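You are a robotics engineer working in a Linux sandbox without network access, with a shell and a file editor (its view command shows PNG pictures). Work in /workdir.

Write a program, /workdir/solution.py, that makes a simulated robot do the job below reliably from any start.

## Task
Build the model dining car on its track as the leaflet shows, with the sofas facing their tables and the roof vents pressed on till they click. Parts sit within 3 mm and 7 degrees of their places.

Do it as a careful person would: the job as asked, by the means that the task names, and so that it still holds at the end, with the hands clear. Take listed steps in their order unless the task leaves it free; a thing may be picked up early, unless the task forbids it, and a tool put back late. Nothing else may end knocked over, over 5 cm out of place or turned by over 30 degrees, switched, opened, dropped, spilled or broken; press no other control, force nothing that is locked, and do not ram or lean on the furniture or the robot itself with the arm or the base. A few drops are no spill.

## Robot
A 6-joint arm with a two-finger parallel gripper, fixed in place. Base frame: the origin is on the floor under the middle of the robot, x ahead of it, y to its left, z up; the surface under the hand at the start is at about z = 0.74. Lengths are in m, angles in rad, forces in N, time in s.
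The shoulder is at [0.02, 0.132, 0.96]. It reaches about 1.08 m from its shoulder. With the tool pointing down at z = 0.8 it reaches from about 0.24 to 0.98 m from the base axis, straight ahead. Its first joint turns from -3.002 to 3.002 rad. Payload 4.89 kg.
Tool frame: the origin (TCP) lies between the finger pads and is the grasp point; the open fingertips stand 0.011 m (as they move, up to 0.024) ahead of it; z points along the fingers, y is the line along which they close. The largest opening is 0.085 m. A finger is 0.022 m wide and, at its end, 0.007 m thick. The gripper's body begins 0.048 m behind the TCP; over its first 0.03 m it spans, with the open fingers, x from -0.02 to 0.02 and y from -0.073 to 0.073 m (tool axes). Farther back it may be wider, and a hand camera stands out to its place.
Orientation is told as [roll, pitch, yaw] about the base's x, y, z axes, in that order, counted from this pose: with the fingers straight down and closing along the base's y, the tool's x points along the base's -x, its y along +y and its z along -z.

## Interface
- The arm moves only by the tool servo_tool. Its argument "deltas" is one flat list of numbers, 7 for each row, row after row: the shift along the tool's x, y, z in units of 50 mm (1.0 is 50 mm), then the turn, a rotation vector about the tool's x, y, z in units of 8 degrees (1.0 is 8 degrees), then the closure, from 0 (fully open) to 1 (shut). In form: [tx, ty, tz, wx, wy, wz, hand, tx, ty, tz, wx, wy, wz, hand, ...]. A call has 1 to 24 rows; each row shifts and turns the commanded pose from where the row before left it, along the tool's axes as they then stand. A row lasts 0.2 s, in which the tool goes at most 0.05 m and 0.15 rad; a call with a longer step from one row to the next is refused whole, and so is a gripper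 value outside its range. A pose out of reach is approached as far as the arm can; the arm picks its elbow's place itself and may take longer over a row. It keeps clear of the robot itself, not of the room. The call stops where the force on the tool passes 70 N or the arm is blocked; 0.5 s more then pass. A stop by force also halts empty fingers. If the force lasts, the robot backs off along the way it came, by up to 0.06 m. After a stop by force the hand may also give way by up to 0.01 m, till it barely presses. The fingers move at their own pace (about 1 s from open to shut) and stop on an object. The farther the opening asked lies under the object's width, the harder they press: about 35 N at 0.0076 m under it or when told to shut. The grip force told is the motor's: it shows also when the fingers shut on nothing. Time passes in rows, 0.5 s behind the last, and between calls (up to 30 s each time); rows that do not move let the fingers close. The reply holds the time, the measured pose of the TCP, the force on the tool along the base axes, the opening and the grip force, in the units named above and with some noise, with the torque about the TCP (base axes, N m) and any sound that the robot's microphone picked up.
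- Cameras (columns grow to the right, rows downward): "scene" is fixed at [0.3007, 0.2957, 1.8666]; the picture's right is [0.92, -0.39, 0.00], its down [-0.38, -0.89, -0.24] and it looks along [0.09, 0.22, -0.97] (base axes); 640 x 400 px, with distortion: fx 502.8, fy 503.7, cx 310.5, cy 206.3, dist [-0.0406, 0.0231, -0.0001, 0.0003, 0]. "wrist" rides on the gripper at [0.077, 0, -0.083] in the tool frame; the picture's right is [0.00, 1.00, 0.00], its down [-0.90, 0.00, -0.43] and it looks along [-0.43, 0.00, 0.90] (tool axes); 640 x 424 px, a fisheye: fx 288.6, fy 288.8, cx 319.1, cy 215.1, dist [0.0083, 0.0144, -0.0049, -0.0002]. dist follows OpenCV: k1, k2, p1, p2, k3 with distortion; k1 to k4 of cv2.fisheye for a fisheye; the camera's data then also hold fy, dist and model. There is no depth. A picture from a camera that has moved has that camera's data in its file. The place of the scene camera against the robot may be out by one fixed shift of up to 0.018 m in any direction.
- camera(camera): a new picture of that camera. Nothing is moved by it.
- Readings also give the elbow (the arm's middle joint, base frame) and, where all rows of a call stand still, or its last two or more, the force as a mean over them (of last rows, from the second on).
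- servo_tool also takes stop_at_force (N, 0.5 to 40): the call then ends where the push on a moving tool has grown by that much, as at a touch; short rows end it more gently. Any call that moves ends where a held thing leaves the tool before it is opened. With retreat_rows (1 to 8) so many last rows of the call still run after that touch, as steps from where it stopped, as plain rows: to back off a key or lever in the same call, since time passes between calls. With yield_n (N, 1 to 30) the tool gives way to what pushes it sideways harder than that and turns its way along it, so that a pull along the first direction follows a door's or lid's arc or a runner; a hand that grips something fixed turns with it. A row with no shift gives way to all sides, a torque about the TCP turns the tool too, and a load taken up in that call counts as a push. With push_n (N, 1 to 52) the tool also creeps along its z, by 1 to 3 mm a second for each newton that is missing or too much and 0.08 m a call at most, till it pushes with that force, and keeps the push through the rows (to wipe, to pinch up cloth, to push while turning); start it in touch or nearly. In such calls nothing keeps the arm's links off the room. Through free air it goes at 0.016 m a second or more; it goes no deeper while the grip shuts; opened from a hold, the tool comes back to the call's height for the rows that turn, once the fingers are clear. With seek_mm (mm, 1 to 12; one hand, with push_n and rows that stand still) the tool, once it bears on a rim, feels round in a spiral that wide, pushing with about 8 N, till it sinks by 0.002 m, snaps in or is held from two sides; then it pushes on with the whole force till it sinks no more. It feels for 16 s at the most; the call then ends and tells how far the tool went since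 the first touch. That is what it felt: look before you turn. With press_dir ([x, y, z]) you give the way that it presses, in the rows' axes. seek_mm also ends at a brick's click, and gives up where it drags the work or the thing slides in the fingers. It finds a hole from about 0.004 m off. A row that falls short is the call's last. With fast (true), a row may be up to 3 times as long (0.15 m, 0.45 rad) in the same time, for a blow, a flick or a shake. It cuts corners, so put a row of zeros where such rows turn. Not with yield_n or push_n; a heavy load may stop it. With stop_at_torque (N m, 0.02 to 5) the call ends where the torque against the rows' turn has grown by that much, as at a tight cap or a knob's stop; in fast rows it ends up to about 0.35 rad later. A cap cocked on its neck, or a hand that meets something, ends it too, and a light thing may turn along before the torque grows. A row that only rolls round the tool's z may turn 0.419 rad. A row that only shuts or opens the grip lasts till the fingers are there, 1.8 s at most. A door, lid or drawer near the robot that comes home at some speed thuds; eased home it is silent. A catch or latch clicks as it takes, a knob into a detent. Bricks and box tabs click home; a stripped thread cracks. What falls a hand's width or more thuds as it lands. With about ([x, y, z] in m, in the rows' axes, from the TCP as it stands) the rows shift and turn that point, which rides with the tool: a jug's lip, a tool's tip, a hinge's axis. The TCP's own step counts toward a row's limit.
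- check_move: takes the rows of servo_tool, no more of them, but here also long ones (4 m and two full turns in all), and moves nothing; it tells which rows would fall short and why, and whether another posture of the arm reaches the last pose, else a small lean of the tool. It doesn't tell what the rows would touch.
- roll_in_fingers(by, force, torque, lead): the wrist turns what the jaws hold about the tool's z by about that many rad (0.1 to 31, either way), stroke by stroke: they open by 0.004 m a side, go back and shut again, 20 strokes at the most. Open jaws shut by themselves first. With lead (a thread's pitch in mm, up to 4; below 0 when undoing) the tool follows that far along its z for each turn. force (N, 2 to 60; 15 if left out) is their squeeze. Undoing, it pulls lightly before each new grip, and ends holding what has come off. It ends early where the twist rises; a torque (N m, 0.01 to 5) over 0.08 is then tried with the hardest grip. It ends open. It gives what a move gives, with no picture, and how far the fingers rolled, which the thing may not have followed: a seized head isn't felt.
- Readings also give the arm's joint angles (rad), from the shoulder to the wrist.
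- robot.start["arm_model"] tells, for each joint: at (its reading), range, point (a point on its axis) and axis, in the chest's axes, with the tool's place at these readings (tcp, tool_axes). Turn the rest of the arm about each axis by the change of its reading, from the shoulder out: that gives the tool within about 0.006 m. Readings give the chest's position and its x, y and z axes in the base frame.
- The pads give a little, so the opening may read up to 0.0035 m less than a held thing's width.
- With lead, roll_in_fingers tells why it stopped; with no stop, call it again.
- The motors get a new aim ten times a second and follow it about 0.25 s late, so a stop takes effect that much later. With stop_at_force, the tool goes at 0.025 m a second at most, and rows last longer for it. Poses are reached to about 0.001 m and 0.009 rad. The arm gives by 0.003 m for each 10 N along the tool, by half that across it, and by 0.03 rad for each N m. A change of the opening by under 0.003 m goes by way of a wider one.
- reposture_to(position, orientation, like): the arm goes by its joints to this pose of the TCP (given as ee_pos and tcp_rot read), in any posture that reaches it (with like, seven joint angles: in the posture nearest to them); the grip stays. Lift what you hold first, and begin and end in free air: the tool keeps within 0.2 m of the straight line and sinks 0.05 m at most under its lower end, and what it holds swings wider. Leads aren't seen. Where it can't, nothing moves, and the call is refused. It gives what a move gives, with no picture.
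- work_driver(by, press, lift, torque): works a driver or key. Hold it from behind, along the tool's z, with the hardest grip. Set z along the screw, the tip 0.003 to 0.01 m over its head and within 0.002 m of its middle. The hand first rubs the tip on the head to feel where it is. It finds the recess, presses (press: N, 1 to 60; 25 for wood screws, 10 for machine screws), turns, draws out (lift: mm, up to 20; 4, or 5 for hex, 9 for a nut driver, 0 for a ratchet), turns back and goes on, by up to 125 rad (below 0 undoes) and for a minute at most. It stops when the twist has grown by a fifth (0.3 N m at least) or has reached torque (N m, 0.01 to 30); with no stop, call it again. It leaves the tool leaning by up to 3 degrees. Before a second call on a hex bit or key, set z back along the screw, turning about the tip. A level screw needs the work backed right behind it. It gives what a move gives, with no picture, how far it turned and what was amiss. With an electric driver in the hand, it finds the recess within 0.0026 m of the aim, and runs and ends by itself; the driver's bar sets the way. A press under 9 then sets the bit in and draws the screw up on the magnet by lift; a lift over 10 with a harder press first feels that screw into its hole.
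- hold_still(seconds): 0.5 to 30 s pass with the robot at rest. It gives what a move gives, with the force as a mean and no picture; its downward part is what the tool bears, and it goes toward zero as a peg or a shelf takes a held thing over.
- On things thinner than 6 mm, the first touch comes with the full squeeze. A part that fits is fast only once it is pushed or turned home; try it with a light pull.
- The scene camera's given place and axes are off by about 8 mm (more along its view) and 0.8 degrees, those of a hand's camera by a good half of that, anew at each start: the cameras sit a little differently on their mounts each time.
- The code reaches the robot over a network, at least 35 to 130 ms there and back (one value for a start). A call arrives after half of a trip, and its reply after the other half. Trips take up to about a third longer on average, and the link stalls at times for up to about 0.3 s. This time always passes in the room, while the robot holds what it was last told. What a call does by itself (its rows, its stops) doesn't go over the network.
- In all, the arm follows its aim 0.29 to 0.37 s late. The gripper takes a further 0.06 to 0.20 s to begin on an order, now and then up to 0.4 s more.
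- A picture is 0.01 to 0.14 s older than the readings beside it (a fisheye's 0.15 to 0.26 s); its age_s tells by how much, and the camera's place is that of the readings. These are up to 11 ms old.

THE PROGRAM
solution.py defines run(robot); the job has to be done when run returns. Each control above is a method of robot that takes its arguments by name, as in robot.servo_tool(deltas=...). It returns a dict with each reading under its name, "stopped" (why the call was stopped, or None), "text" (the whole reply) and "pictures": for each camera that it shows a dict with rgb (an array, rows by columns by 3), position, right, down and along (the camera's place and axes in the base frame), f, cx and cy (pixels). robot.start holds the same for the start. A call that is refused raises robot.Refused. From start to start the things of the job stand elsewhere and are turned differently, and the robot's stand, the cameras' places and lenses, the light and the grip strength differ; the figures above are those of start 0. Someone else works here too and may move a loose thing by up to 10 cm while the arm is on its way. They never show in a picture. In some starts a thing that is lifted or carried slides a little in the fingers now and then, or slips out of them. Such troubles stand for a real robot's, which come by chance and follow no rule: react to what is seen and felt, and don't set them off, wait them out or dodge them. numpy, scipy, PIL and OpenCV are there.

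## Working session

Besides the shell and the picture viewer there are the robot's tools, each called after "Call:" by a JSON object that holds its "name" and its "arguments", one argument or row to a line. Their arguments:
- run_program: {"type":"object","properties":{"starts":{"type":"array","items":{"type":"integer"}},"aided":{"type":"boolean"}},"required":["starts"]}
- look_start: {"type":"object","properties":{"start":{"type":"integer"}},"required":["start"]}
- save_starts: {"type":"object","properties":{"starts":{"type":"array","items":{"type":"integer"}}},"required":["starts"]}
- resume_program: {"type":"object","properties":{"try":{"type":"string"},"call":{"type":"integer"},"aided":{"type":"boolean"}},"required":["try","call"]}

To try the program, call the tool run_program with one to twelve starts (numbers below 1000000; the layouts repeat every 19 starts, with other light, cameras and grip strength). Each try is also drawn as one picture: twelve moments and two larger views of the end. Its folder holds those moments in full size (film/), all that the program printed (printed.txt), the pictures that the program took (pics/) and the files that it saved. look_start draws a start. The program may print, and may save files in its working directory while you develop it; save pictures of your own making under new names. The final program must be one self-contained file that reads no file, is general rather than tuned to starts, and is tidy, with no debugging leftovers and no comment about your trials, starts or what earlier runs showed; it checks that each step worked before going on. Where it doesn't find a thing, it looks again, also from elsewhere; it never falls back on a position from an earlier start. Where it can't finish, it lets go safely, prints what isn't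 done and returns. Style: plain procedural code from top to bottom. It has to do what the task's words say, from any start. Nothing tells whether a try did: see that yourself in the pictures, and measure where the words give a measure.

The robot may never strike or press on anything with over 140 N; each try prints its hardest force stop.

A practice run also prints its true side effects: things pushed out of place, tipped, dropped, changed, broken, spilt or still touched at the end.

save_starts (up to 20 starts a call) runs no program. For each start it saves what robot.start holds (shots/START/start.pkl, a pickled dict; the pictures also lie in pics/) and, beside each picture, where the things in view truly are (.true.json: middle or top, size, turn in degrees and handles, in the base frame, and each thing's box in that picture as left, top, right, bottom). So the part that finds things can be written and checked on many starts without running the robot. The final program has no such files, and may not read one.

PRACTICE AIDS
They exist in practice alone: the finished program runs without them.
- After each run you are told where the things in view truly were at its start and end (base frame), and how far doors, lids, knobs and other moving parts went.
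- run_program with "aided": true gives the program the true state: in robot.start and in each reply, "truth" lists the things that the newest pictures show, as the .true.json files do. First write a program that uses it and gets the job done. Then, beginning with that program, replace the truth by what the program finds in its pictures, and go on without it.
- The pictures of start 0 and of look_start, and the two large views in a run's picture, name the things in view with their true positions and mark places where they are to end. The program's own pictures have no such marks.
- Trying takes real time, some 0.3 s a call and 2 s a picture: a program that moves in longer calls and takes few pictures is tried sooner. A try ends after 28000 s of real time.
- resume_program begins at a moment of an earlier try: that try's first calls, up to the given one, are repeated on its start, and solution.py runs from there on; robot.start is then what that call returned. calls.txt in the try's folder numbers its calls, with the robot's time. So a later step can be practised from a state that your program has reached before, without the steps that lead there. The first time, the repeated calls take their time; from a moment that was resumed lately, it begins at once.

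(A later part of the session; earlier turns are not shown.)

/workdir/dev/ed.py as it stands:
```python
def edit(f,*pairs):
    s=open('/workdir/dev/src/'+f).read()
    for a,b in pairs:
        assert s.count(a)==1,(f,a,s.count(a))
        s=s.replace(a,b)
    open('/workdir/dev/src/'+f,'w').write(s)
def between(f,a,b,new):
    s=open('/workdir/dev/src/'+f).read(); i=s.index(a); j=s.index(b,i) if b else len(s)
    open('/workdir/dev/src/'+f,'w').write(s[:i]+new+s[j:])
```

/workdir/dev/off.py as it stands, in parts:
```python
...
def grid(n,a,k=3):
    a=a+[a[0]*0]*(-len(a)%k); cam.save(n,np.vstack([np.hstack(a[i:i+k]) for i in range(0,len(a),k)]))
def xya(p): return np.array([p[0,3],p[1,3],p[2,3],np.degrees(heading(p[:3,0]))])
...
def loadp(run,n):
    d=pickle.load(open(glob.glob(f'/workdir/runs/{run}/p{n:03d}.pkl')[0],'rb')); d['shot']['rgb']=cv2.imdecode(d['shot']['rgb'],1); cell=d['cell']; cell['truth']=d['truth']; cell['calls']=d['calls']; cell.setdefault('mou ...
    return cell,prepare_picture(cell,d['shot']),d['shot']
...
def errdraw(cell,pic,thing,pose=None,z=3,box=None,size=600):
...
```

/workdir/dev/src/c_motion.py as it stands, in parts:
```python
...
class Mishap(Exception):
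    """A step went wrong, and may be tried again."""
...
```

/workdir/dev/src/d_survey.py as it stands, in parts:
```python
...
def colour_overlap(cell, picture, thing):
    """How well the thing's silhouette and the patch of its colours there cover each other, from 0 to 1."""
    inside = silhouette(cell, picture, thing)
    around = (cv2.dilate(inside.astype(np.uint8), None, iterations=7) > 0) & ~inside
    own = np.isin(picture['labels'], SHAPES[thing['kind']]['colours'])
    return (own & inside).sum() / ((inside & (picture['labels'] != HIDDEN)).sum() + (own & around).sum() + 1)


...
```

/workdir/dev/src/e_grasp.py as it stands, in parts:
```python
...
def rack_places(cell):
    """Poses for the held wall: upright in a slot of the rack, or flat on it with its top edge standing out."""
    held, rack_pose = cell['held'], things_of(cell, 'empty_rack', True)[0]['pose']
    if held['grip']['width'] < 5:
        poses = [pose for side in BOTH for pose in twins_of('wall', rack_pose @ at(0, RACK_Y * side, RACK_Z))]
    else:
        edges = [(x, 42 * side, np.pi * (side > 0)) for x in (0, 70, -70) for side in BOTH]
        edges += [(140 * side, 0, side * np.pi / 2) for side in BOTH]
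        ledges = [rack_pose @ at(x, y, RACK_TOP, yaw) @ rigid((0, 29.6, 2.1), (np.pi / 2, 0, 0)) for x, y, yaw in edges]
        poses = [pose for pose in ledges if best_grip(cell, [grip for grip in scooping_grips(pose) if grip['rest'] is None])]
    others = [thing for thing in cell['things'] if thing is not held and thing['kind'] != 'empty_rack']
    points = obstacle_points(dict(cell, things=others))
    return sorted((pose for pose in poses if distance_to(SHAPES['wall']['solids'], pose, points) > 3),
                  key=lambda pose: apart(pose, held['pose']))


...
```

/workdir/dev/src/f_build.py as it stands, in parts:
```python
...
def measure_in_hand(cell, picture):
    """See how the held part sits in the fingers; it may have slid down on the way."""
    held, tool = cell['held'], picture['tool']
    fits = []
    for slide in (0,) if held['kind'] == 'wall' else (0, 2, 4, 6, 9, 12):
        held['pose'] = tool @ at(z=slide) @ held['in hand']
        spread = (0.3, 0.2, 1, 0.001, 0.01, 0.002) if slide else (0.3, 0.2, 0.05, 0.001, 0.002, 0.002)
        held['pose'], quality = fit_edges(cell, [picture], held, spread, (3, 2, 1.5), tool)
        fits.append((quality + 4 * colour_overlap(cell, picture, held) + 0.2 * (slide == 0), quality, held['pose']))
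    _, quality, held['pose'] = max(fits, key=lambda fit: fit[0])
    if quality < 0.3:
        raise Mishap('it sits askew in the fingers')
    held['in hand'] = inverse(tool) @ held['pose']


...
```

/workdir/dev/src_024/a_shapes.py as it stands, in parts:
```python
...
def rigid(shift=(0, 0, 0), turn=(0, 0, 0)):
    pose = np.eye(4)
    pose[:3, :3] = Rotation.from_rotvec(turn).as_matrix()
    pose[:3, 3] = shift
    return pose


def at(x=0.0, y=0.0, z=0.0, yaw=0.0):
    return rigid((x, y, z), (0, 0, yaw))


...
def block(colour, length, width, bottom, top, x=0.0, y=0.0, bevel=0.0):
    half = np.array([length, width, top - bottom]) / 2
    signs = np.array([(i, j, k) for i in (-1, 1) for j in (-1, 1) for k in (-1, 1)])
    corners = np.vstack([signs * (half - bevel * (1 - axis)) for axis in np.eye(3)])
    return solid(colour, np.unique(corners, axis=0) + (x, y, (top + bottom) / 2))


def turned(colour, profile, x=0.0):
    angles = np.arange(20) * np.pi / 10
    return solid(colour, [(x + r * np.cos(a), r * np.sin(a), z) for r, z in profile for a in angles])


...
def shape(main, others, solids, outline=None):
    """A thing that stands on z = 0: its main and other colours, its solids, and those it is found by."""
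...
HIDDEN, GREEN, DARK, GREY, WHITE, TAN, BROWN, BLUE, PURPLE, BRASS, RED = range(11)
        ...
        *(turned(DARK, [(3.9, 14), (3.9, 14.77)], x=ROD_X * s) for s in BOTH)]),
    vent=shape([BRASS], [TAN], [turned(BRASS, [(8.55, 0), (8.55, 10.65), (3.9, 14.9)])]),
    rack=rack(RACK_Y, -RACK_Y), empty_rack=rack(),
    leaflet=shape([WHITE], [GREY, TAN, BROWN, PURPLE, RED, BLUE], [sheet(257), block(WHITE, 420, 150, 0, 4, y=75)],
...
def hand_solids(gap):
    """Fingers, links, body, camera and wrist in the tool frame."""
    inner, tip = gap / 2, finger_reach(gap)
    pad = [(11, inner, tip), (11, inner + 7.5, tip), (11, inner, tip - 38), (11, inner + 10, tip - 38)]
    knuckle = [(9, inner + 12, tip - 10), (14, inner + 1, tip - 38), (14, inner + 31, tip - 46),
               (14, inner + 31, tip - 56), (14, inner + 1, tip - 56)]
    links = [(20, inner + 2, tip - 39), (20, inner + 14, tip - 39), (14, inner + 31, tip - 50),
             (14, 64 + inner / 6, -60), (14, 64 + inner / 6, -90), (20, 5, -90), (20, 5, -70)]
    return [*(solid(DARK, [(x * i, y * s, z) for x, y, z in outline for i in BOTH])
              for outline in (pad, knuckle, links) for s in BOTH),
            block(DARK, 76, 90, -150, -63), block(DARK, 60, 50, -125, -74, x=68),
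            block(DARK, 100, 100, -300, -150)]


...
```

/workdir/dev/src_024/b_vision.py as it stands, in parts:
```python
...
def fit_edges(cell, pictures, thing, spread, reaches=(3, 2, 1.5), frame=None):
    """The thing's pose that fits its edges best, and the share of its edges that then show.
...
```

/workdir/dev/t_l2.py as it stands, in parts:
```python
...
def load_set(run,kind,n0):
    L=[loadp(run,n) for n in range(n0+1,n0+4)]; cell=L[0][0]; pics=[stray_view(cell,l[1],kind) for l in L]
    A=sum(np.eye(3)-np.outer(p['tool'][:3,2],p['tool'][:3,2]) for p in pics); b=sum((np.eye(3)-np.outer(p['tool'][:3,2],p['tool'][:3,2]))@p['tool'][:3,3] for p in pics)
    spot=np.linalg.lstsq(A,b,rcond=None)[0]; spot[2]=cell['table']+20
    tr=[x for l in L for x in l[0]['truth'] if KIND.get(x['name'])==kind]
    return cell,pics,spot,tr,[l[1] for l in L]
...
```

View /tmp/a.png

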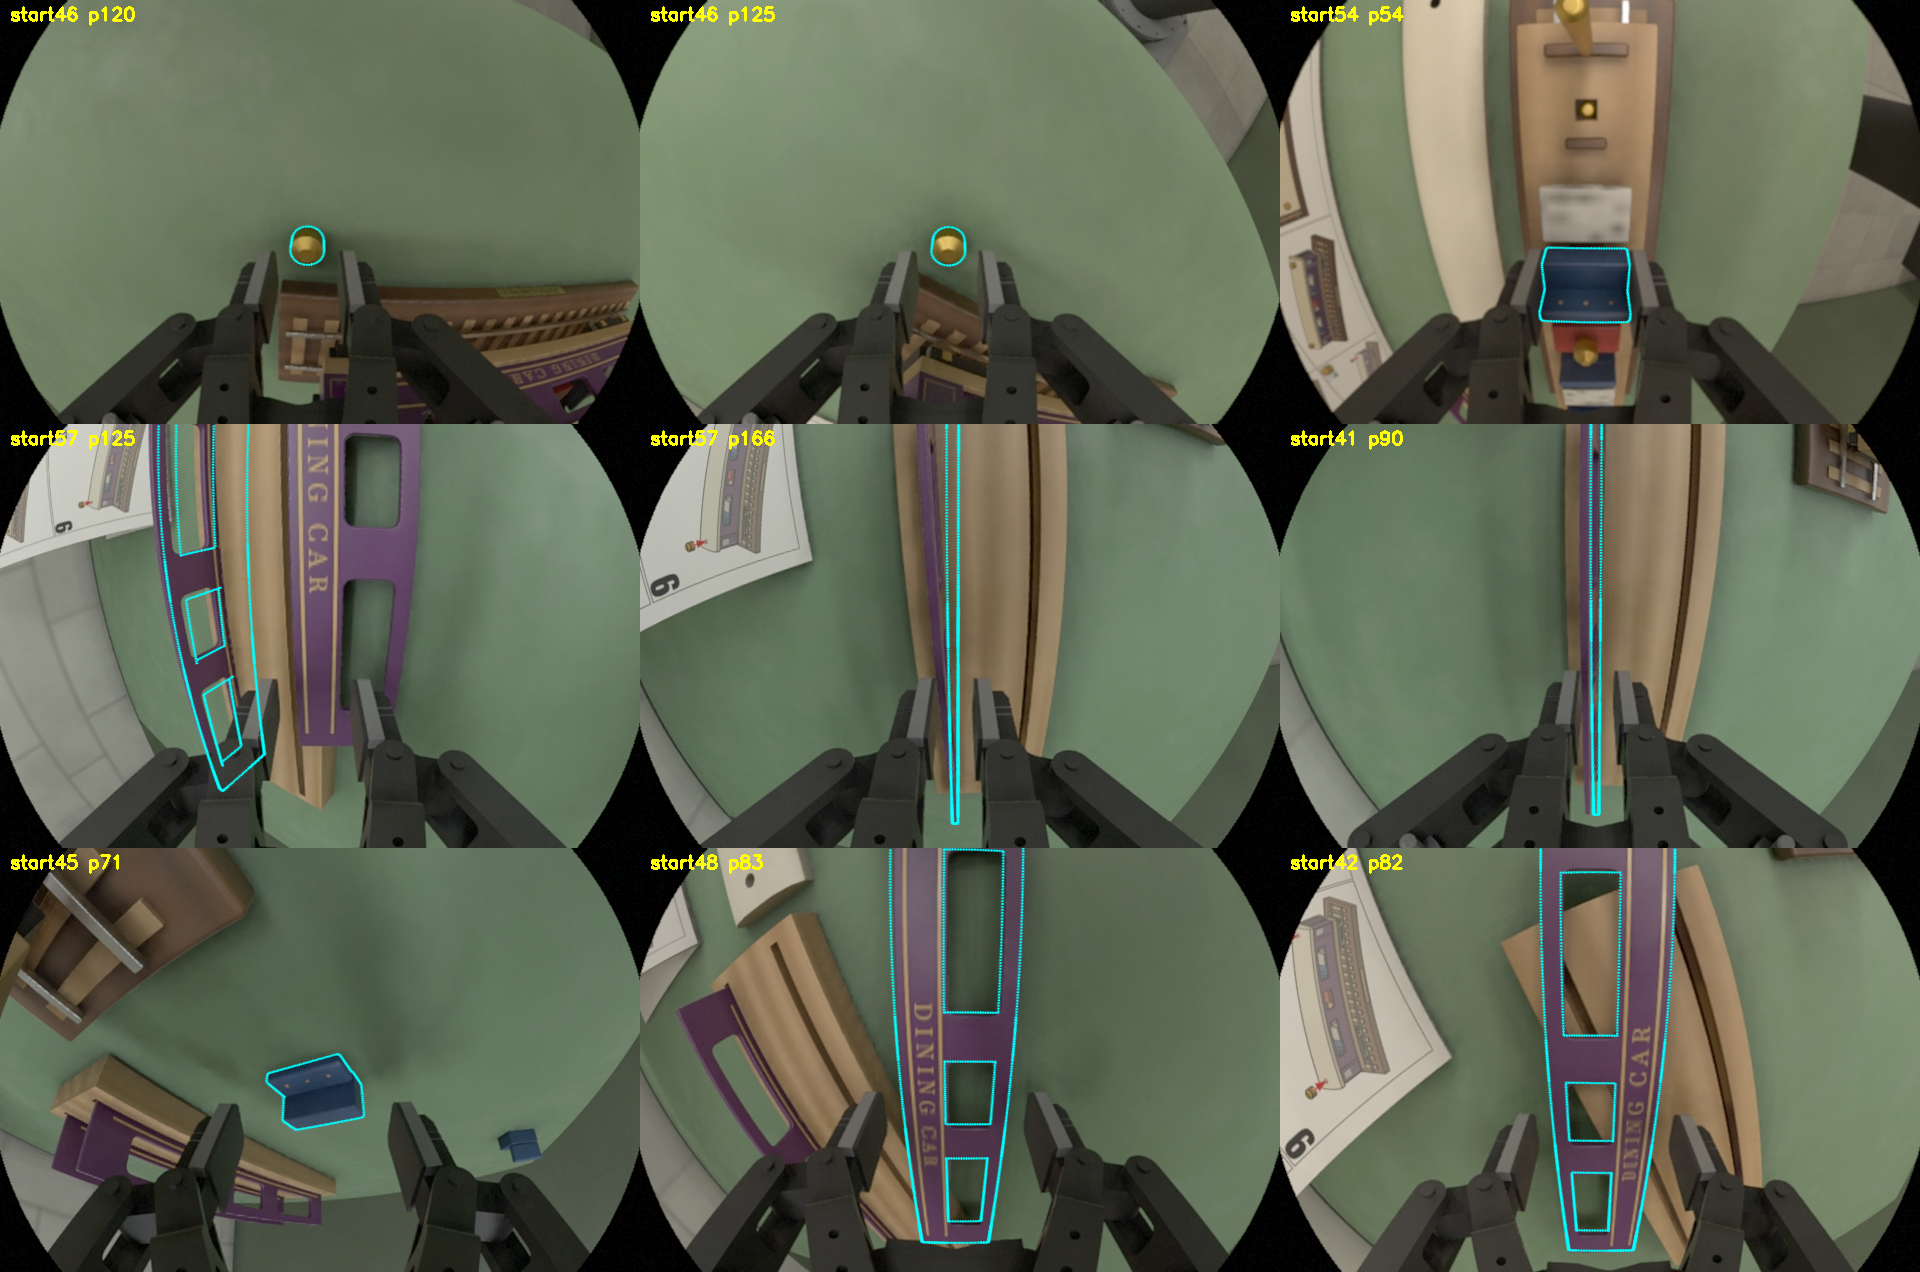

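```bash
cd /workdir; export OMP_NUM_THREADS=1; sed -n '/^\[504 /,/^\[512 /p' runs/025_start46/log.txt | cut -c1-220; sed -n '504,512p' runs/025_start46/calls.txt; sed -n '/^\[574 /,/^\[600 /p' runs/025_start46/log.txt | cut -c1-220; grep -h "in hand" runs/02[45]*/log.txt | wc -l; cat > /tmp/q.py <<'E'
exec(open('/workdir/dev/off.py').read())
import re,collections
Q=collections.defaultdict(list)
for f in sorted(glob.glob('/workdir/runs/02[45]*/log.txt')):
    run=f.split('/')[-2]
    ns=[int(m[1]) for m in re.finditer(r'in hand p(\d+)',open(f).read())]
    if run=='025_start54': ns+=[54]
    if run=='025_start40': ns+=[115,131,147]
    for n in ns:
        cell,pic,_=loadp(run,n); held=cell['held']; tool=pic['tool']; fits=[]
        if held['kind']=='vent' and run=='025_start43': continue
        for slide in (0,) if held['kind'] == 'wall' else (0, 2, 4, 6, 9, 12):
            held['pose'] = tool @ at(z=slide) @ held['in hand']
            spread = (0.3, 0.2, 1, 0.001, 0.01, 0.002) if slide else (0.3, 0.2, 0.05, 0.001, 0.002, 0.002)
            held['pose'], quality = fit_edges(cell, [pic], held, spread, (3, 2, 1.5), tool)
            o=colour_overlap(cell, pic, held)
            fits.append((quality + 4 * o + 0.2 * (slide == 0), quality, o, slide))
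        b=max(fits); Q[held['kind']].append((round(b[1],2),round(b[2],2),b[3],run[-2:],n))
for k,v in Q.items(): print(k,len(v),[tuple(map(lambda x: float(x) if not isinstance(x,str) else x,t)) for t in sorted(v)[:6]],'median',np.median([t[0] for t in v]),'min overlap',sorted(float(t[1]) for t in v)[:4])
E
python /tmp/q.py
```

```text
[504 1280s] p119 [622. 296. 890. -24.] 0.3s
[504 1280s] p119 [622. 296. 890. -24.] 0.6s
[504 1280s] p119 [622. 296. 890. -24.] 0.6s
[504 1280s] LOCATE p116-119 34s [606.38 305.44 840.57 -17.99] -> (array([606.1 , 306.18, 740.38, -98.85]), 'tilt 0', np.float64(1.8137713598019853), 'TRUE d [-0.1 -0.2 -0.8] yaw 66.0 tilt 0')
[504 1280s] found vent [606.1  306.18 740.38 -98.85] tilt 0 TRUE d [-0.1 -0.2 -0.8] yaw 66.0 tilt 0
[504 1280s] grip of 24 0.2s ('fit', [51.0, -0.0], 17, 28, array([ 0.  ,  0.  , 26.72]), 'cost 1.4', 'stretch 514')
[509 1298s] STOPPED stopped in row 7: the force on the tool changed by as much as was asked; the commanded pose now lies on the row's line, as far along as the tool got [-0.9, 0.3, 1.0]
[510 1300s] MISHAP vent it could not be taken (next t25) tool [ 606.74  307.23  793.3  -129.69] line ['g', 'g', 'pick_up']
[521 1325s] p124 [613. 287. 890. -62.] 0.7s
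[521 1325s] p124 [613. 287. 890. -62.] 1.2s
[521 1325s] p124 [613. 287. 890. -62.] 1.1s
[521 1325s] LOCATE p121-124 39s [606.33 306.08 740.38  50.23] -> (array([606.26, 305.92, 740.38, 139.72]), 'tilt 0', np.float64(1.7823422740129202), 'TRUE d [-0.3  0.1 -0.8] yaw 66.0 tilt 0')
[521 1325s] found vent [606.26 305.92 740.38 139.72] tilt 0 TRUE d [-0.3  0.1 -0.8] yaw 66.0 tilt 0
[521 1325s] grip of 24 0.6s ('fit', [80.0, 0.0], 17, 28, array([ 0.  ,  0.  , 26.72]), 'cost 6.9', 'stretch 514')
[526 1342s] STOPPED stopped in row 7: the force on the tool changed by as much as was asked; the commanded pose now lies on the row's line, as far along as the tool got [-1.2, -0.9, 1.3]
[527 1344s] MISHAP vent it could not be taken (next t26) tool [ 606.44  305.33  793.   -101.1 ] line ['g', 'g', 'pick_up']
[537 1367s] p129 [617. 289. 891. -51.] 0.3s
[537 1367s] p129 [617. 289. 891. -51.] 0.6s
[537 1367s] p129 [617. 289. 891. -51.] 1.1s
[537 1367s] LOCATE p126-129 34s [606.13 305.56 740.38  78.9 ] -> (array([606.5 , 306.2 , 740.38, 106.16]), 'tilt 0', np.float64(1.4497868504043254), 'TRUE d [-0.5 -0.2 -0.8] yaw 66.0 tilt 0')
[537 1367s] found vent [606.5  306.2  740.38 106.16] tilt 0 TRUE d [-0.5 -0.2 -0.8] yaw 66.0 tilt 0
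[537 1367s] grip of 24 0.4s None
[537 1367s] grip of 2400 0.4s ('SHIFT', [46.0, 0.0], 17, np.int64(28), array([ 4.04, -0.  , 26.22]), 'cost 7.0', 'stretch 510')
[542 1387s] STOPPED stopped in row 7: the force on the tool changed by as much as was asked; the commanded pose now lies on the row's line, as far along as the tool got [0.2, 0.2, -1.1]
[543 1388s] MISHAP vent it could not be taken (next t27) tool [ 603.54  302.93  792.8  -134.51] line ['g', 'g', 'pick_up']
[552 1410s] p134 [622. 297. 890. -22.] 0.3s
[552 1410s] p134 [622. 297. 890. -22.] 0.9s
[552 1410s] p134 [622. 297. 890. -22.] 0.4s
[552 1410s] LOCATE p131-134 30s [ 606.33  305.88  740.38 -134.52] -> (array([606.29, 305.9 , 740.38, -84.25]), 'tilt 0', np.float64(1.8124411136148222), 'TRUE d [-0.3  0.1 -0.8] yaw 66.0 tilt 0')
[552 1410s] found vent [606.29 305.9  740.38 -84.25] tilt 0 TRUE d [-0.3  0.1 -0.8] yaw 66.0 tilt 0
[552 1410s] grip of 24 0.2s ('fit', [66.0, -0.0], 17, 28, array([ 0.  ,  0.  , 26.72]), 'cost 1.5', 'stretch 514')
[557 1429s] STOPPED stopped in row 7: the force on the tool changed by as much as was asked; the commanded pose now lies on the row's line, as far along as the tool got [-0.2, 0.0, -0.2]
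[558 1431s] MISHAP vent it could not be taken (next t28) tool [ 606.84  306.33  793.4  -114.51] line ['g', 'g', 'pick_up']
[568 1455s] p139 [615. 289. 890. -57.] 0.6s
[568 1455s] p139 [615. 289. 890. -57.] 1.1s
[568 1455s] p139 [615. 289. 890. -57.] 0.9s
[568 1455s] LOCATE p136-139 37s [606.37 305.95 740.38  65.37] -> (array([606.4 , 306.  , 740.38, 116.22]), 'tilt 0', np.float64(1.6453432908182295), 'TRUE d [-0.4 -0.  -0.8] yaw 66.0 tilt 0')
[568 1455s] found vent [606.4  306.   740.38 116.22] tilt 0 TRUE d [-0.4 -0.  -0.8] yaw 66.0 tilt 0
[568 1455s] grip of 24 0.7s None
[568 1455s] grip of 2400 2.3s ('SHIFT', [56.0, 0.0], 17, np.int64(28), array([ 4.04, -0.  , 26.22]), 'cost 7.2', 'stretch 510')
[573 1475s] STOPPED stopped in row 8: the force on the tool changed by as much as was asked; the commanded pose now lies on the row's line, as far along as the tool got [-0.7, -1.1, 1.3]
[574 1477s] MISHAP vent it could not be taken (next t29) tool [ 604.44  302.83  791.3  -124.19] line ['g', 'g', 'pick_up']
[584 1500s] p144 [616. 289. 890. -57.] 0.3s
[584 1500s] p144 [616. 289. 890. -57.] 0.5s
[584 1500s] p144 [616. 289. 890. -57.] 0.8s
[584 1500s] LOCATE p141-144 30s [ 606.24  305.94  740.38 -124.27] -> (array([606.31, 305.98, 740.38,  59.53]), 'tilt 0', np.float64(1.607411895848149), 'TRUE d [-0.3  0.  -0.8] yaw 66.0 tilt 0')
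[584 1500s] found vent [606.31 305.98 740.38  59.53] tilt 0 TRUE d [-0.3  0.  -0.8] yaw 66.0 tilt 0
[584 1500s] grip of 24 0.3s None
[584 1500s] grip of 2400 1.3s ('SHIFT', [60.0, 0.0], 17, np.int64(28), array([-8.96,  0.  , 26.22]), 'cost 8.0', 'stretch 506')
[590 1522s] pick p145 gap 16.9 F [-0.19 -0.13 -0.03] [0.47 0.   0.4  0.   2.01 0.  ] TRUE d [-1.2  0.4  0.2] yaw 66.0 tilt 0
[592 1530s] STOPPED stopped in row 17: the force on the tool changed by as much as was asked; the commanded pose now lies on the row's line, as far along as the tool got [0.4, -0.8, 0.4]
[594 1533s] set down [569.54 272.67 740.26  45.09] tilt 0 track [ 159.58 -119.34   -0.12]
[603 1555s] p149 [586. 264. 890. -23.] 0.6s
[603 1555s] p149 [586. 264. 890. -23.] 0.5s
[603 1555s] p149 [586. 264. 890. -23.] 0.4s
[603 1555s] LOCATE p146-149 30s [569.54 272.67 740.26  45.09] -> (array([569.15, 273.04, 740.38, -92.21]), 'tilt 0', np.float64(1.8489410351586761), 'TRUE d [-0.2 -0.  -0.8] yaw 53.0 tilt 0')
[603 1555s] found vent [569.15 273.04 740.38 -92.21] tilt 0 TRUE d [-0.2 -0.  -0.8] yaw 53.0 tilt 0
[603 1555s] grip of 24 0.0s ('fit', [28.0, 0.0], 17, 28, array([ 0.  ,  0.  , 26.72]), 'cost 0.2', 'stretch 465')
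[610 1579s] pick p150 gap 16.7 F [0.03 0.09 0.08] [ 0.19  0.    0.4   0.   -0.    0.  ] TRUE d [-0.4  0.2  0.2] yaw 53.0 tilt 0
[613 1586s] in hand p151 [-0.08  0.08 -0.   -0.05 -0.09  0.  ] gap 16.7  TRUE d [ 0.41  0.09 -0.25] tilt 0
[613 1586s] car p151 end [-0.17 -0.88  3.42] floor [-0.26 -0.43  2.47]
[614 1588s] hover [-0.08  0.49 12.3   2.04 -4.09 -0.9 ] TRUE d [-0.8  0.4 -0.1] yaw -19.0 tilt 0
[615 1590s]      [-0.08  0.49 12.3   2.04 -4.09 -0.9 ] F [-0.06  0.03 -0.34] M [0.01 0.01 0.02] 
[616 1594s] SOUND snap
[616 1594s]      [ 0.41  0.41  0.5   2.04 -4.09 -0.9 ] F [ 0.29  0.42 -0.2 ] M [-0.01 -0.01 -0.01] stop
[616 1594s] lower -> 0.50
[616 1594s] lower -> 1.00
[619 1600s] fix [ 5.92 -0.7  -3.15 -2.3   0.37  8.14] [ 0.44 -0.57  0.  ] [ 76.83  -0.05 -83.2 ] table 740.38 real 2185
    bogie [620.26 390.89 761.38 -44.91] 1.73 True
    bogie [462.15 549.19 761.38 -45.05] 1.75 True
    counter [540.28 470.62 793.38 -44.73] 1.86 True
    empty_rack [379.48 820.76 740.38 137.76] 1.71 True
    end [441.93 567.37 793.38 -44.11] 1.76 True
    end [638.57 373.58 793.38 136.21] 1.70 True
    floor [540.39 470.61 783.38 -44.64] 1.78 True
    leaflet [699.28 625.5  740.38 -47.19] 0.71 True
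    roof [540.64 470.77 843.38 -44.83] 1.84 True
    sofa [573.08 438.27 793.38 -44.76] 1.91 True
    sofa [507.75 502.81 793.38 135.23] 1.79 True
    sofa [470.82 539.5  793.38 -44.82] 1.85 True
    sofa [610.23 401.54 793.38 135.2 ] 1.76 True
    table [489.4  521.14 793.38 -44.75] 1.76 True
    table [591.51 419.87 793.38 -44.76] 1.90 True
    track [541.27 469.92 740.38 -45.05] 1.80 True
    vent [638.48 373.87 858.38 -44.78] 1.80 True
    vent [442.55 567.22 858.38 -44.64] 1.85 True
    wall [557.16 487.84 793.38 135.33] 1.71 True
    wall [524.29 454.27 793.38 135.35] 1.45 True
504 1280.1 s camera
505 1289.6 s servo_tool
506 1294.6 s servo_tool
507 1294.7 s camera
508 1296.3 s servo_tool
509 1298.4 s servo_tool
510 1300.2 s servo_tool
511 1303.4 s servo_tool
512 1304.8 s servo_tool
[574 1477s] MISHAP vent it could not be taken (next t29) tool [ 604.44  302.83  791.3  -124.19] line ['g', 'g', 'pick_up']
[584 1500s] p144 [616. 289. 890. -57.] 0.3s
[584 1500s] p144 [616. 289. 890. -57.] 0.5s
[584 1500s] p144 [616. 289. 890. -57.] 0.8s
[584 1500s] LOCATE p141-144 30s [ 606.24  305.94  740.38 -124.27] -> (array([606.31, 305.98, 740.38,  59.53]), 'tilt 0', np.float64(1.607411895848149), 'TRUE d [-0.3  0.  -0.8] yaw 66.0 tilt 0')
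[584 1500s] found vent [606.31 305.98 740.38  59.53] tilt 0 TRUE d [-0.3  0.  -0.8] yaw 66.0 tilt 0
[584 1500s] grip of 24 0.3s None
[584 1500s] grip of 2400 1.3s ('SHIFT', [60.0, 0.0], 17, np.int64(28), array([-8.96,  0.  , 26.22]), 'cost 8.0', 'stretch 506')
[590 1522s] pick p145 gap 16.9 F [-0.19 -0.13 -0.03] [0.47 0.   0.4  0.   2.01 0.  ] TRUE d [-1.2  0.4  0.2] yaw 66.0 tilt 0
[592 1530s] STOPPED stopped in row 17: the force on the tool changed by as much as was asked; the commanded pose now lies on the row's line, as far along as the tool got [0.4, -0.8, 0.4]
[594 1533s] set down [569.54 272.67 740.26  45.09] tilt 0 track [ 159.58 -119.34   -0.12]
[603 1555s] p149 [586. 264. 890. -23.] 0.6s
[603 1555s] p149 [586. 264. 890. -23.] 0.5s
[603 1555s] p149 [586. 264. 890. -23.] 0.4s
[603 1555s] LOCATE p146-149 30s [569.54 272.67 740.26  45.09] -> (array([569.15, 273.04, 740.38, -92.21]), 'tilt 0', np.float64(1.8489410351586761), 'TRUE d [-0.2 -0.  -0.8] yaw 53.0 tilt 0')
[603 1555s] found vent [569.15 273.04 740.38 -92.21] tilt 0 TRUE d [-0.2 -0.  -0.8] yaw 53.0 tilt 0
[603 1555s] grip of 24 0.0s ('fit', [28.0, 0.0], 17, 28, array([ 0.  ,  0.  , 26.72]), 'cost 0.2', 'stretch 465')
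[610 1579s] pick p150 gap 16.7 F [0.03 0.09 0.08] [ 0.19  0.    0.4   0.   -0.    0.  ] TRUE d [-0.4  0.2  0.2] yaw 53.0 tilt 0
[613 1586s] in hand p151 [-0.08  0.08 -0.   -0.05 -0.09  0.  ] gap 16.7  TRUE d [ 0.41  0.09 -0.25] tilt 0
[613 1586s] car p151 end [-0.17 -0.88  3.42] floor [-0.26 -0.43  2.47]
[614 1588s] hover [-0.08  0.49 12.3   2.04 -4.09 -0.9 ] TRUE d [-0.8  0.4 -0.1] yaw -19.0 tilt 0
[615 1590s]      [-0.08  0.49 12.3   2.04 -4.09 -0.9 ] F [-0.06  0.03 -0.34] M [0.01 0.01 0.02] 
[616 1594s] SOUND snap
[616 1594s]      [ 0.41  0.41  0.5   2.04 -4.09 -0.9 ] F [ 0.29  0.42 -0.2 ] M [-0.01 -0.01 -0.01] stop
[616 1594s] lower -> 0.50
[616 1594s] lower -> 1.00
[619 1600s] fix [ 5.92 -0.7  -3.15 -2.3   0.37  8.14] [ 0.44 -0.57  0.  ] [ 76.83  -0.05 -83.2 ] table 740.38 real 2185
    bogie [620.26 390.89 761.38 -44.91] 1.73 True
    bogie [462.15 549.19 761.38 -45.05] 1.75 True
    counter [540.28 470.62 793.38 -44.73] 1.86 True
    empty_rack [379.48 820.76 740.38 137.76] 1.71 True
    end [441.93 567.37 793.38 -44.11] 1.76 True
    end [638.57 373.58 793.38 136.21] 1.70 True
    floor [540.39 470.61 783.38 -44.64] 1.78 True
    leaflet [699.28 625.5  740.38 -47.19] 0.71 True
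    roof [540.64 470.77 843.38 -44.83] 1.84 True
    sofa [573.08 438.27 793.38 -44.76] 1.91 True
    sofa [507.75 502.81 793.38 135.23] 1.79 True
    sofa [470.82 539.5  793.38 -44.82] 1.85 True
    sofa [610.23 401.54 793.38 135.2 ] 1.76 True
    table [489.4  521.14 793.38 -44.75] 1.76 True
    table [591.51 419.87 793.38 -44.76] 1.90 True
    track [541.27 469.92 740.38 -45.05] 1.80 True
    vent [638.48 373.87 858.38 -44.78] 1.80 True
    vent [442.55 567.22 858.38 -44.64] 1.85 True
    wall [557.16 487.84 793.38 135.33] 1.71 True
    wall [524.29 454.27 793.38 135.35] 1.45 True
502
bogie 50 [(0.55, 0.95, 0.0, '48', 19.0), (0.57, 0.94, 0.0, '54', 24.0), (0.61, 0.95, 0.0, '54', 20.0), (0.62, 0.95, 0.0, '45', 15.0), (0.65, 0.94, 0.0, '35', 24.0), (0.65, 0.95, 0.0, '45', 19.0)] median 0.73 min overlap [0.93, 0.93, 0.93, 0.93]
floor 19 [(0.97, 0.97, 0.0, '46', 28.0), (0.97, 0.98, 0.0, '40', 23.0), (0.97, 0.99, 0.0, '42', 22.0), (0.97, 0.99, 0.0, '45', 28.0), (0.98, 0.96, 0.0, '28', 31.0), (0.98, 0.98, 0.0, '20', 28.0)] median 0.98 min overlap [0.96, 0.97, 0.98, 0.98]
counter 25 [(0.65, 0.94, 0.0, '57', 39.0), (0.66, 0.97, 0.0, '35', 32.0), (0.67, 0.96, 0.0, '54', 34.0), (0.68, 0.91, 0.0, '29', 36.0), (0.68, 0.97, 0.0, '37', 35.0), (0.69, 0.89, 0.0, '36', 31.0)] median 0.76 min overlap [0.89, 0.9, 0.91, 0.91]
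table 50 [(0.42, 0.73, 0.0, '24', 45.0), (0.43, 0.73, 0.0, '54', 38.0), (0.48, 0.74, 0.0, '20', 36.0), (0.48, 0.77, 0.0, '47', 41.0), (0.5, 0.76, 0.0, '57', 43.0), (0.51, 0.74, 0.0, '40', 31.0)] median 0.69 min overlap [0.71, 0.71, 0.72, 0.72]
sofa 100 [(0.24, 0.95, 0.0, '54', 54.0), (0.4, 0.95, 4.0, '20', 57.0), (0.41, 0.95, 0.0, '54', 60.0), (0.42, 0.95, 0.0, '48', 40.0), (0.45, 0.22, 0.0, '54', 50.0), (0.46, 0.29, 0.0, '20', 53.0)] median 0.69 min overlap [0.21, 0.22, 0.29, 0.29]
end 50 [(0.43, 0.94, 0.0, '20', 79.0), (0.52, 0.97, 0.0, '43', 75.0), (0.52, 0.97, 0.0, '47', 70.0), (0.55, 0.97, 0.0, '21', 72.0), (0.57, 0.96, 0.0, '54', 73.0), (0.58, 0.97, 0.0, '21', 71.0)] median 0.73 min overlap [0.94, 0.95, 0.96, 0.96]
wall 63 [(0.38, 0.83, 0.0, '43', 86.0), (0.53, 0.66, 0.0, '46', 94.0), (0.55, 0.71, 0.0, '47', 76.0), (0.56, 0.79, 0.0, '36', 139.0), (0.57, 0.69, 0.0, '39', 94.0), (0.58, 0.71, 0.0, '28', 80.0)] median 0.74 min overlap [0.64, 0.66, 0.69, 0.69]
roof 18 [(0.01, 0.93, 0.0, '40', 131.0), (0.05, 0.93, 0.0, '40', 115.0), (0.1, 0.93, 0.0, '40', 147.0), (0.95, 0.93, 0.0, '42', 106.0), (0.96, 0.95, 0.0, '44', 93.0), (0.97, 0.9, 0.0, '32', 103.0)] median 0.975 min overlap [0.88, 0.88, 0.9, 0.9]
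vent 26 [(0.71, 0.85, 0.0, '21', 134.0), (0.75, 0.88, 0.0, '47', 113.0), (0.76, 0.89, 0.0, '41', 123.0), (0.76, 0.89, 0.0, '42', 110.0), (0.76, 0.9, 0.0, '47', 121.0), (0.78, 0.85, 0.0, '45', 158.0)] median 0.82 min overlap [0.85, 0.85, 0.85, 0.86]
```

```bash
cd /workdir; grep -h "] found" runs/0[12]*/log.txt | python -c "
import sys,re,collections
C=collections.defaultdict(collections.Counter)
for l in sys.stdin:
    m=re.search(r'found (\w+) .*?tilt (\d+)',l)
    if m: C[m[1]][int(round(int(m[2])/15)*15)]+=1
for k,c in C.items(): print(k,sorted(c.items()))
"; grep -H "found floor" runs/0[12]*/log.txt | grep -v "\] tilt [0-9] " | cut -c1-170; echo; grep -H "TEST DROP \(floor\|roof\)\|MISHAP \(floor\|roof\) it slipped" runs/0[12]*/log.txt | cut -c1-150
```

```text
bogie [(0, 113)]
floor [(0, 60), (15, 2)]
counter [(0, 55), (90, 3), (180, 1)]
table [(0, 134), (15, 4), (60, 1), (75, 1)]
sofa [(0, 209), (90, 11)]
end [(0, 76), (180, 1)]
wall [(0, 93), (15, 1), (45, 11), (60, 21), (75, 3), (90, 70), (105, 3), (120, 22), (150, 2), (180, 1)]
roof [(0, 48), (30, 1), (165, 1), (180, 4)]
vent [(0, 76), (15, 1), (75, 1), (180, 1)]
runs/025_start39/log.txt:[94 227s] found floor [539.49  81.15 750.   -84.32] tilt 12 TRUE d [ 0.4  0.8 -0.5] yaw -84.0 tilt 12
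runs/025_start57/log.txt:[84 207s] found floor [423.26 394.48 748.77 -39.1 ] tilt 16 TRUE d [ 0.  -0.4 -0.6] yaw 141.0 tilt 17

runs/019_start2/log.txt:[70 174s] MISHAP floor it slipped out of the fingers (next t04) tool [376.36 394.59 818.7  134.91] line insert
runs/020_start3/log.txt:[459 1055s] MISHAP roof it slipped out of the fingers (next t18) tool [760.67  90.4  784.3   91.31] line ['insert', 'insert', 
runs/020_start4/log.txt:[380 874s] MISHAP roof it slipped out of the fingers (next t17) tool [507.63 528.16 878.8  142.01] line ['insert', 'insert', '
runs/020_start6/log.txt:[78 182s] MISHAP floor it slipped out of the fingers (next t04) tool [295.66 366.6  821.5  150.32] line ['insert', 'insert', '
runs/024_start37/log.txt:[91 218s] MISHAP floor it slipped out of the fingers (next t05) tool [398.41 540.86 825.6  134.97] line ['insert', 'insert', 
runs/025_start39/log.txt:[82 198s] TEST DROP floor [565.64  90.59 798.55  91.82] track [  8.78 -48.97  58.1 ]
runs/025_start39/log.txt:[84 202s] MISHAP floor it slipped out of the fingers (next t04) tool [565.56  90.28 820.2   91.82] line ['insert', 'travel', 
runs/025_start40/log.txt:[424 986s] TEST DROP roof [461.81 462.   879.65 138.46] track [  0.07  38.87 139.  ]
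runs/025_start40/log.txt:[426 989s] MISHAP roof it slipped out of the fingers (next t19) tool [461.43 462.49 900.8  138.46] line ['insert', 'travel', 
runs/025_start41/log.txt:[75 176s] TEST DROP floor [664.95 149.37 803.98 -89.82] track [ 0.1  0.6 62.9]
runs/025_start41/log.txt:[77 179s] MISHAP floor it slipped out of the fingers (next t04) tool [665.51 148.41 826.2  -89.82] line ['insert', 'travel', 
runs/025_start41/log.txt:[478 1224s] TEST DROP roof [748.81  91.6  856.67 138.17] track [ 57.93  84.43 115.6 ]
runs/025_start41/log.txt:[480 1227s] MISHAP roof it slipped out of the fingers (next t22) tool [748.81  91.51 878.5  138.17] line ['insert', 'travel',
runs/025_start42/log.txt:[480 1187s] TEST DROP roof [ 528.35  535.94  854.86 -159.03] track [ 43.86  87.34 114.4 ]
runs/025_start42/log.txt:[482 1190s] MISHAP roof it slipped out of the fingers (next t20) tool [ 528.91  536.21  875.5  -159.09] line ['insert', 'trav
runs/025_start43/log.txt:[87 189s] TEST DROP floor [ 333.07  470.22  804.78 -170.72] track [  1.84 -96.62  64.7 ]
runs/025_start43/log.txt:[89 192s] MISHAP floor it slipped out of the fingers (next t04) tool [ 332.56  470.03  824.9  -170.72] line ['insert', 'trave
runs/025_start45/log.txt:[78 187s] TEST DROP floor [365.53 436.11 804.14 167.68] track [  0.71 -98.53  63.6 ]
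runs/025_start45/log.txt:[80 191s] MISHAP floor it slipped out of the fingers (next t04) tool [365.5  436.15 825.6  168.2 ] line ['insert', 'travel', 
runs/025_start46/log.txt:[70 170s] TEST DROP floor [457.54 386.39 798.67 159.49] track [  -0.03 -118.27   58.3 ]
runs/025_start46/log.txt:[72 174s] MISHAP floor it slipped out of the fingers (next t04) tool [457.94 386.33 819.7  159.49] line ['insert', 'travel', 
runs/025_start46/log.txt:[433 1104s] TEST DROP roof [ 624.94  518.47  855.68 -178.28] track [ 24.74  93.52 115.3 ]
runs/025_start46/log.txt:[435 1107s] MISHAP roof it slipped out of the fingers (next t21) tool [ 625.04  518.53  878.3  -178.28] line ['insert', 'trav
runs/025_start47/log.txt:[85 205s] TEST DROP floor [434.31 433.19 803.07 135.08] track [ 0.74 -1.24 62.8 ]
runs/025_start47/log.txt:[87 208s] MISHAP floor it slipped out of the fingers (next t04) tool [433.86 433.49 825.4  135.08] line ['insert', 'travel', 
runs/025_start47/log.txt:[437 1071s] TEST DROP roof [510.23 452.51 857.77 135.82] track [ 40.72  66.12 117.5 ]
runs/025_start47/log.txt:[439 1074s] MISHAP roof it slipped out of the fingers (next t20) tool [510.66 452.29 878.8  135.82] line ['insert', 'travel',
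runs/025_start48/log.txt:[514 1275s] TEST DROP roof [ 430.72  482.69  879.75 -178.51] track [-37.52  80.63 139.3 ]
runs/025_start48/log.txt:[516 1278s] MISHAP roof it slipped out of the fingers (next t22) tool [ 430.22  482.69  901.8  -177.99] line ['insert', 'trav
runs/025_start54/log.txt:[117 270s] TEST DROP floor [566.08 100.35 805.11  89.93] track [-0.76  1.92 64.5 ]
runs/025_start54/log.txt:[119 273s] MISHAP floor it slipped out of the fingers (next t05) tool [565.98  99.84 826.5   89.93] line ['insert', 'travel',
runs/025_start57/log.txt:[73 180s] TEST DROP floor [423.52 393.77 797.83 142.47] track [ 20.78 -87.06  57.3 ]
runs/025_start57/log.txt:[75 184s] MISHAP floor it slipped out of the fingers (next t04) tool [423.6  393.69 819.4  142.47] line ['insert', 'travel', 
runs/025_start57/log.txt:[112 338s] TEST DROP floor [470.54 470.38 803.73 134.85] track [-0.23  0.34 63.2 ]
runs/025_start57/log.txt:[114 342s] MISHAP floor it slipped out of the fingers (next t06) tool [470.   470.49 825.3  134.85] line ['insert', 'travel',
```

```bash
cd /workdir; cp -r dev/src dev/src_025; grep -h "lower -> -" runs/02*/log.txt | awk '{print $NF}' | sort -g | head -8 | tr '\n' ' '; python - <<'E'
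exec(open('/workdir/dev/ed.py').read())
edit('a_shapes.py',
 ("vent=shape([BRASS], [TAN], [turned(BRASS, [(8.55, 0), (8.55, 10.65), (3.9, 14.9)])]),",
  "vent=shape([BRASS], [TAN], [\n        turned(BRASS, [(8.55, 0), (8.55, 10.65), (3.9, 14.9)]), turned(DARK, [(3.5, -0.02), (3.5, 1)])]),"),
 ("block(DARK, 100, 100, -300, -150)]", "block(DARK, 100, 100, -300, -80)]"))
edit('f_build.py',("if quality < 0.3:\n        raise Mishap('it sits askew","if quality < 0.2:\n        raise Mishap('it sits askew"))
edit('e_grasp.py',("rigid((0, 29.6, 2.1)","rigid((0, 34.6, 2.1)"))
E
grep -n "\[:7\]\|hand_solids" dev/src/[a-y]*.py | cut -c1-150; export OMP_NUM_THREADS=1; timeout 560 python dev/t_loc.py kind=vent '0[12]*'
```

```text
-0.88 -0.82 -0.55 -0.51 -0.50 -0.48 -0.46 -0.43 dev/src/a_shapes.py:181:def hand_solids(gap):
dev/src/b_vision.py:37:    picture = dict(image=image, given=given, tool=given @ inverse(cell['mount']), hand=hand_solids(cell['gap'])[:7],
dev/src/c_motion.py:168:    step, body = (20 if held else 32), surface_points(hand_solids(cell['gap']), 12)
dev/src/c_motion.py:192:    hand, points = hand_solids(85), obstacle_points(cell)
dev/src/e_grasp.py:81:                if depth > 3 and lowest_of(hand_solids(width)[:2], rest @ tool) > 1.5:
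dev/src/e_grasp.py:133:    hand, back = hand_solids(gap), tool @ at(z=-45)
dev/src/e_grasp.py:327:                and all(distance_to(hand_solids(cell['gap']), hand, others) > 1 for hand in hands)):Traceback (most recent call last):
  File "/workdir/dev/t_loc.py", line 24, in <module>
    for l in open(f'/workdir/runs/{run}/log.txt'):
             ~~~~^^^^^^^^^^^^^^^^^^^^^^^^^^^^^^^^
FileNotFoundError: [Errno 2] No such file or directory: '/workdir/runs/010_start0/log.txt'
```

```bash
cd /workdir; export OMP_NUM_THREADS=1; timeout 570 python dev/t_loc.py kind=vent '019*' '02[0-5]*'
```

```text
ok  20_4 vent    p090 1.89  tilt   0/  0 d [-0.1  0.5 -0.9] next 1.33 old 8/1.69 10s
BAD 25_39 vent    p105 1.81  tilt   1/  0 d [ 64.9 477.5 113.5] next 1.60 old 180/1.96 11s
BAD 25_39 vent    p110 1.56  tilt  78/  0 d [ 58.4 478.2 115.7] next 1.36 old 79/1.60 9s
ok  25_40 vent    p162 1.65  tilt   0/  0 d [ 0.3  0.2 -1.1] next 1.17 old 0/1.63 10s
ok  25_40 vent    p167 1.94  tilt   0/  0 d [-0.1  0.3 -1.1] next 1.38 old 0/1.95 8s
ok  25_41 vent    p118 1.88  tilt   0/  0 d [ 0.7  0.6 -1.5] next 1.32 old 0/1.88 8s
BAD 25_43 vent    p123 1.81  tilt   2/180 d [-0.4  0.9 -5.9] next 1.62 old 2/1.80 9s
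BAD 25_43 vent    p136 1.76  tilt   2/180 d [-0.5  1.1 -6.1] next 1.52 old 1/1.76 8s
BAD 25_43 vent    p253 1.87  tilt   1/179 d [-0.6  0.9 -4.6] next 1.63 old 1/1.87 10s
BAD 25_45 vent    p153 1.87  tilt   0/  0 d [-142.8   92.3  118. ] next 1.32 old 0/1.85 8s
ok  25_46 vent    p116 1.86  tilt   0/  0 d [-0.2  0.2 -0.8] next 1.35 old 0/1.81 10s
ok  25_46 vent    p146 1.86  tilt   0/  0 d [-0.2  0.  -0.8] next 1.34 old 0/1.84 10s
BAD 25_47 vent    p116 1.89  tilt   0/  0 d [-208.4  349.5  118.3] next 1.34 old 0/1.84 7s
```

```bash
cd /workdir; export OMP_NUM_THREADS=1; cat dev/t_l2.py | head -30; cat > /tmp/d.py <<'E'
exec(open('/workdir/dev/t_l2.py').read().split("if __name__")[0])
ims=[]
for run,n,xy in (('025_start43',123,(445.2,643.9)),('025_start39',105,None)):
    cell,views,spot,tr,raw=load_set(run,'vent',n)
    xy=xy or spot[:2]
    for name,pose in (('down',at(*xy,cell['table']+14.9)@rigid(turn=(np.pi,0,0))),('up',at(*xy,cell['table']+5))):
      for spread in ((3,3,3,.1,.1,.3),(3,3,0,0,0,.3)):
        t=dict(kind='vent',pose=pose,placed=False)
        for reaches in ((6,4),(3,2,1.5)): t['pose'],q=fit_edges(cell,views,t,spread,reaches)
        print(run,name,xya(t['pose']),'q %.2f'%q,[round(np.mean([m(cell,v,t) for v in views]),2) for m in (colour_overlap,colour_match)])
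      ims+=[errdraw(cell,v,t,z=None,size=300) for v in views]
grid('/tmp/a.png',ims,6)
E
python /tmp/d.py
```

```text
exec(open('/workdir/dev/off.py').read())
def load_set(run,kind,n0):
    L=[loadp(run,n) for n in range(n0+1,n0+4)]; cell=L[0][0]; pics=[stray_view(cell,l[1],kind) for l in L]
    A=sum(np.eye(3)-np.outer(p['tool'][:3,2],p['tool'][:3,2]) for p in pics); b=sum((np.eye(3)-np.outer(p['tool'][:3,2],p['tool'][:3,2]))@p['tool'][:3,3] for p in pics)
    spot=np.linalg.lstsq(A,b,rcond=None)[0]; spot[2]=cell['table']+20
    tr=[x for l in L for x in l[0]['truth'] if KIND.get(x['name'])==kind]
    return cell,pics,spot,tr,[l[1] for l in L]
if __name__=='__main__':
  ims=[]
  for run,n0 in (('024_start37',91),('024_start19',93),('024_start19',102)):
    cell,pics,spot,tr,raw=load_set(run,'wall',n0); print(spot,{(str(x['centre']),x['yaw'],x['tilt']) for x in tr})
    planes=[grazing_planes(camera_pose(cell,p)[:3,3],patch,spot[2]) for p in pics for patch in stray_patches(cell,p,'wall',spot)[:1]]
    poses=poses_between(np.vstack(planes),'wall') if len(planes)>1 else []
    for p in pics:
        im=COL[p['labels']].copy()
        for patch in stray_patches(cell,p,'wall',spot)[:1]:
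            u=project(cell,p,np.c_[patch,np.full(len(patch),spot[2])]); cv2.polylines(im,[cv2.convexHull(u.astype(np.int32))],True,(255,0,0))
        ims.append(draw(cell,p,[dict(kind='wall',pose=q) for q in poses[:2]],im=im))
  grid('/tmp/a.png',ims,3)
025_start43 down [445.56 643.02 755.57  -7.02] q 0.78 [np.float64(0.86), np.float64(0.8)]
025_start43 down [445.42 642.95 754.98  42.65] q 0.80 [np.float64(0.85), np.float64(0.78)]
025_start43 up [445.46 643.07 745.46  -3.63] q 0.88 [np.float64(0.87), np.float64(0.89)]
025_start43 up [445.38 643.08 745.08   1.7 ] q 0.89 [np.float64(0.88), np.float64(0.87)]
025_start39 down [ 548.85 -240.52  755.47    9.43] q 0.77 [np.float64(0.87), np.float64(0.75)]
025_start39 down [ 548.93 -240.5   755.35    7.36] q 0.77 [np.float64(0.87), np.float64(0.75)]
025_start39 up [ 549.03 -240.59  745.04    5.17] q 0.90 [np.float64(0.88), np.float64(0.88)]
025_start39 up [ 549.08 -240.51  745.45    4.93] q 0.91 [np.float64(0.89), np.float64(0.89)]<string>:32: RuntimeWarning: invalid value encountered in power
<string>:32: RuntimeWarning: invalid value encountered in cast
```

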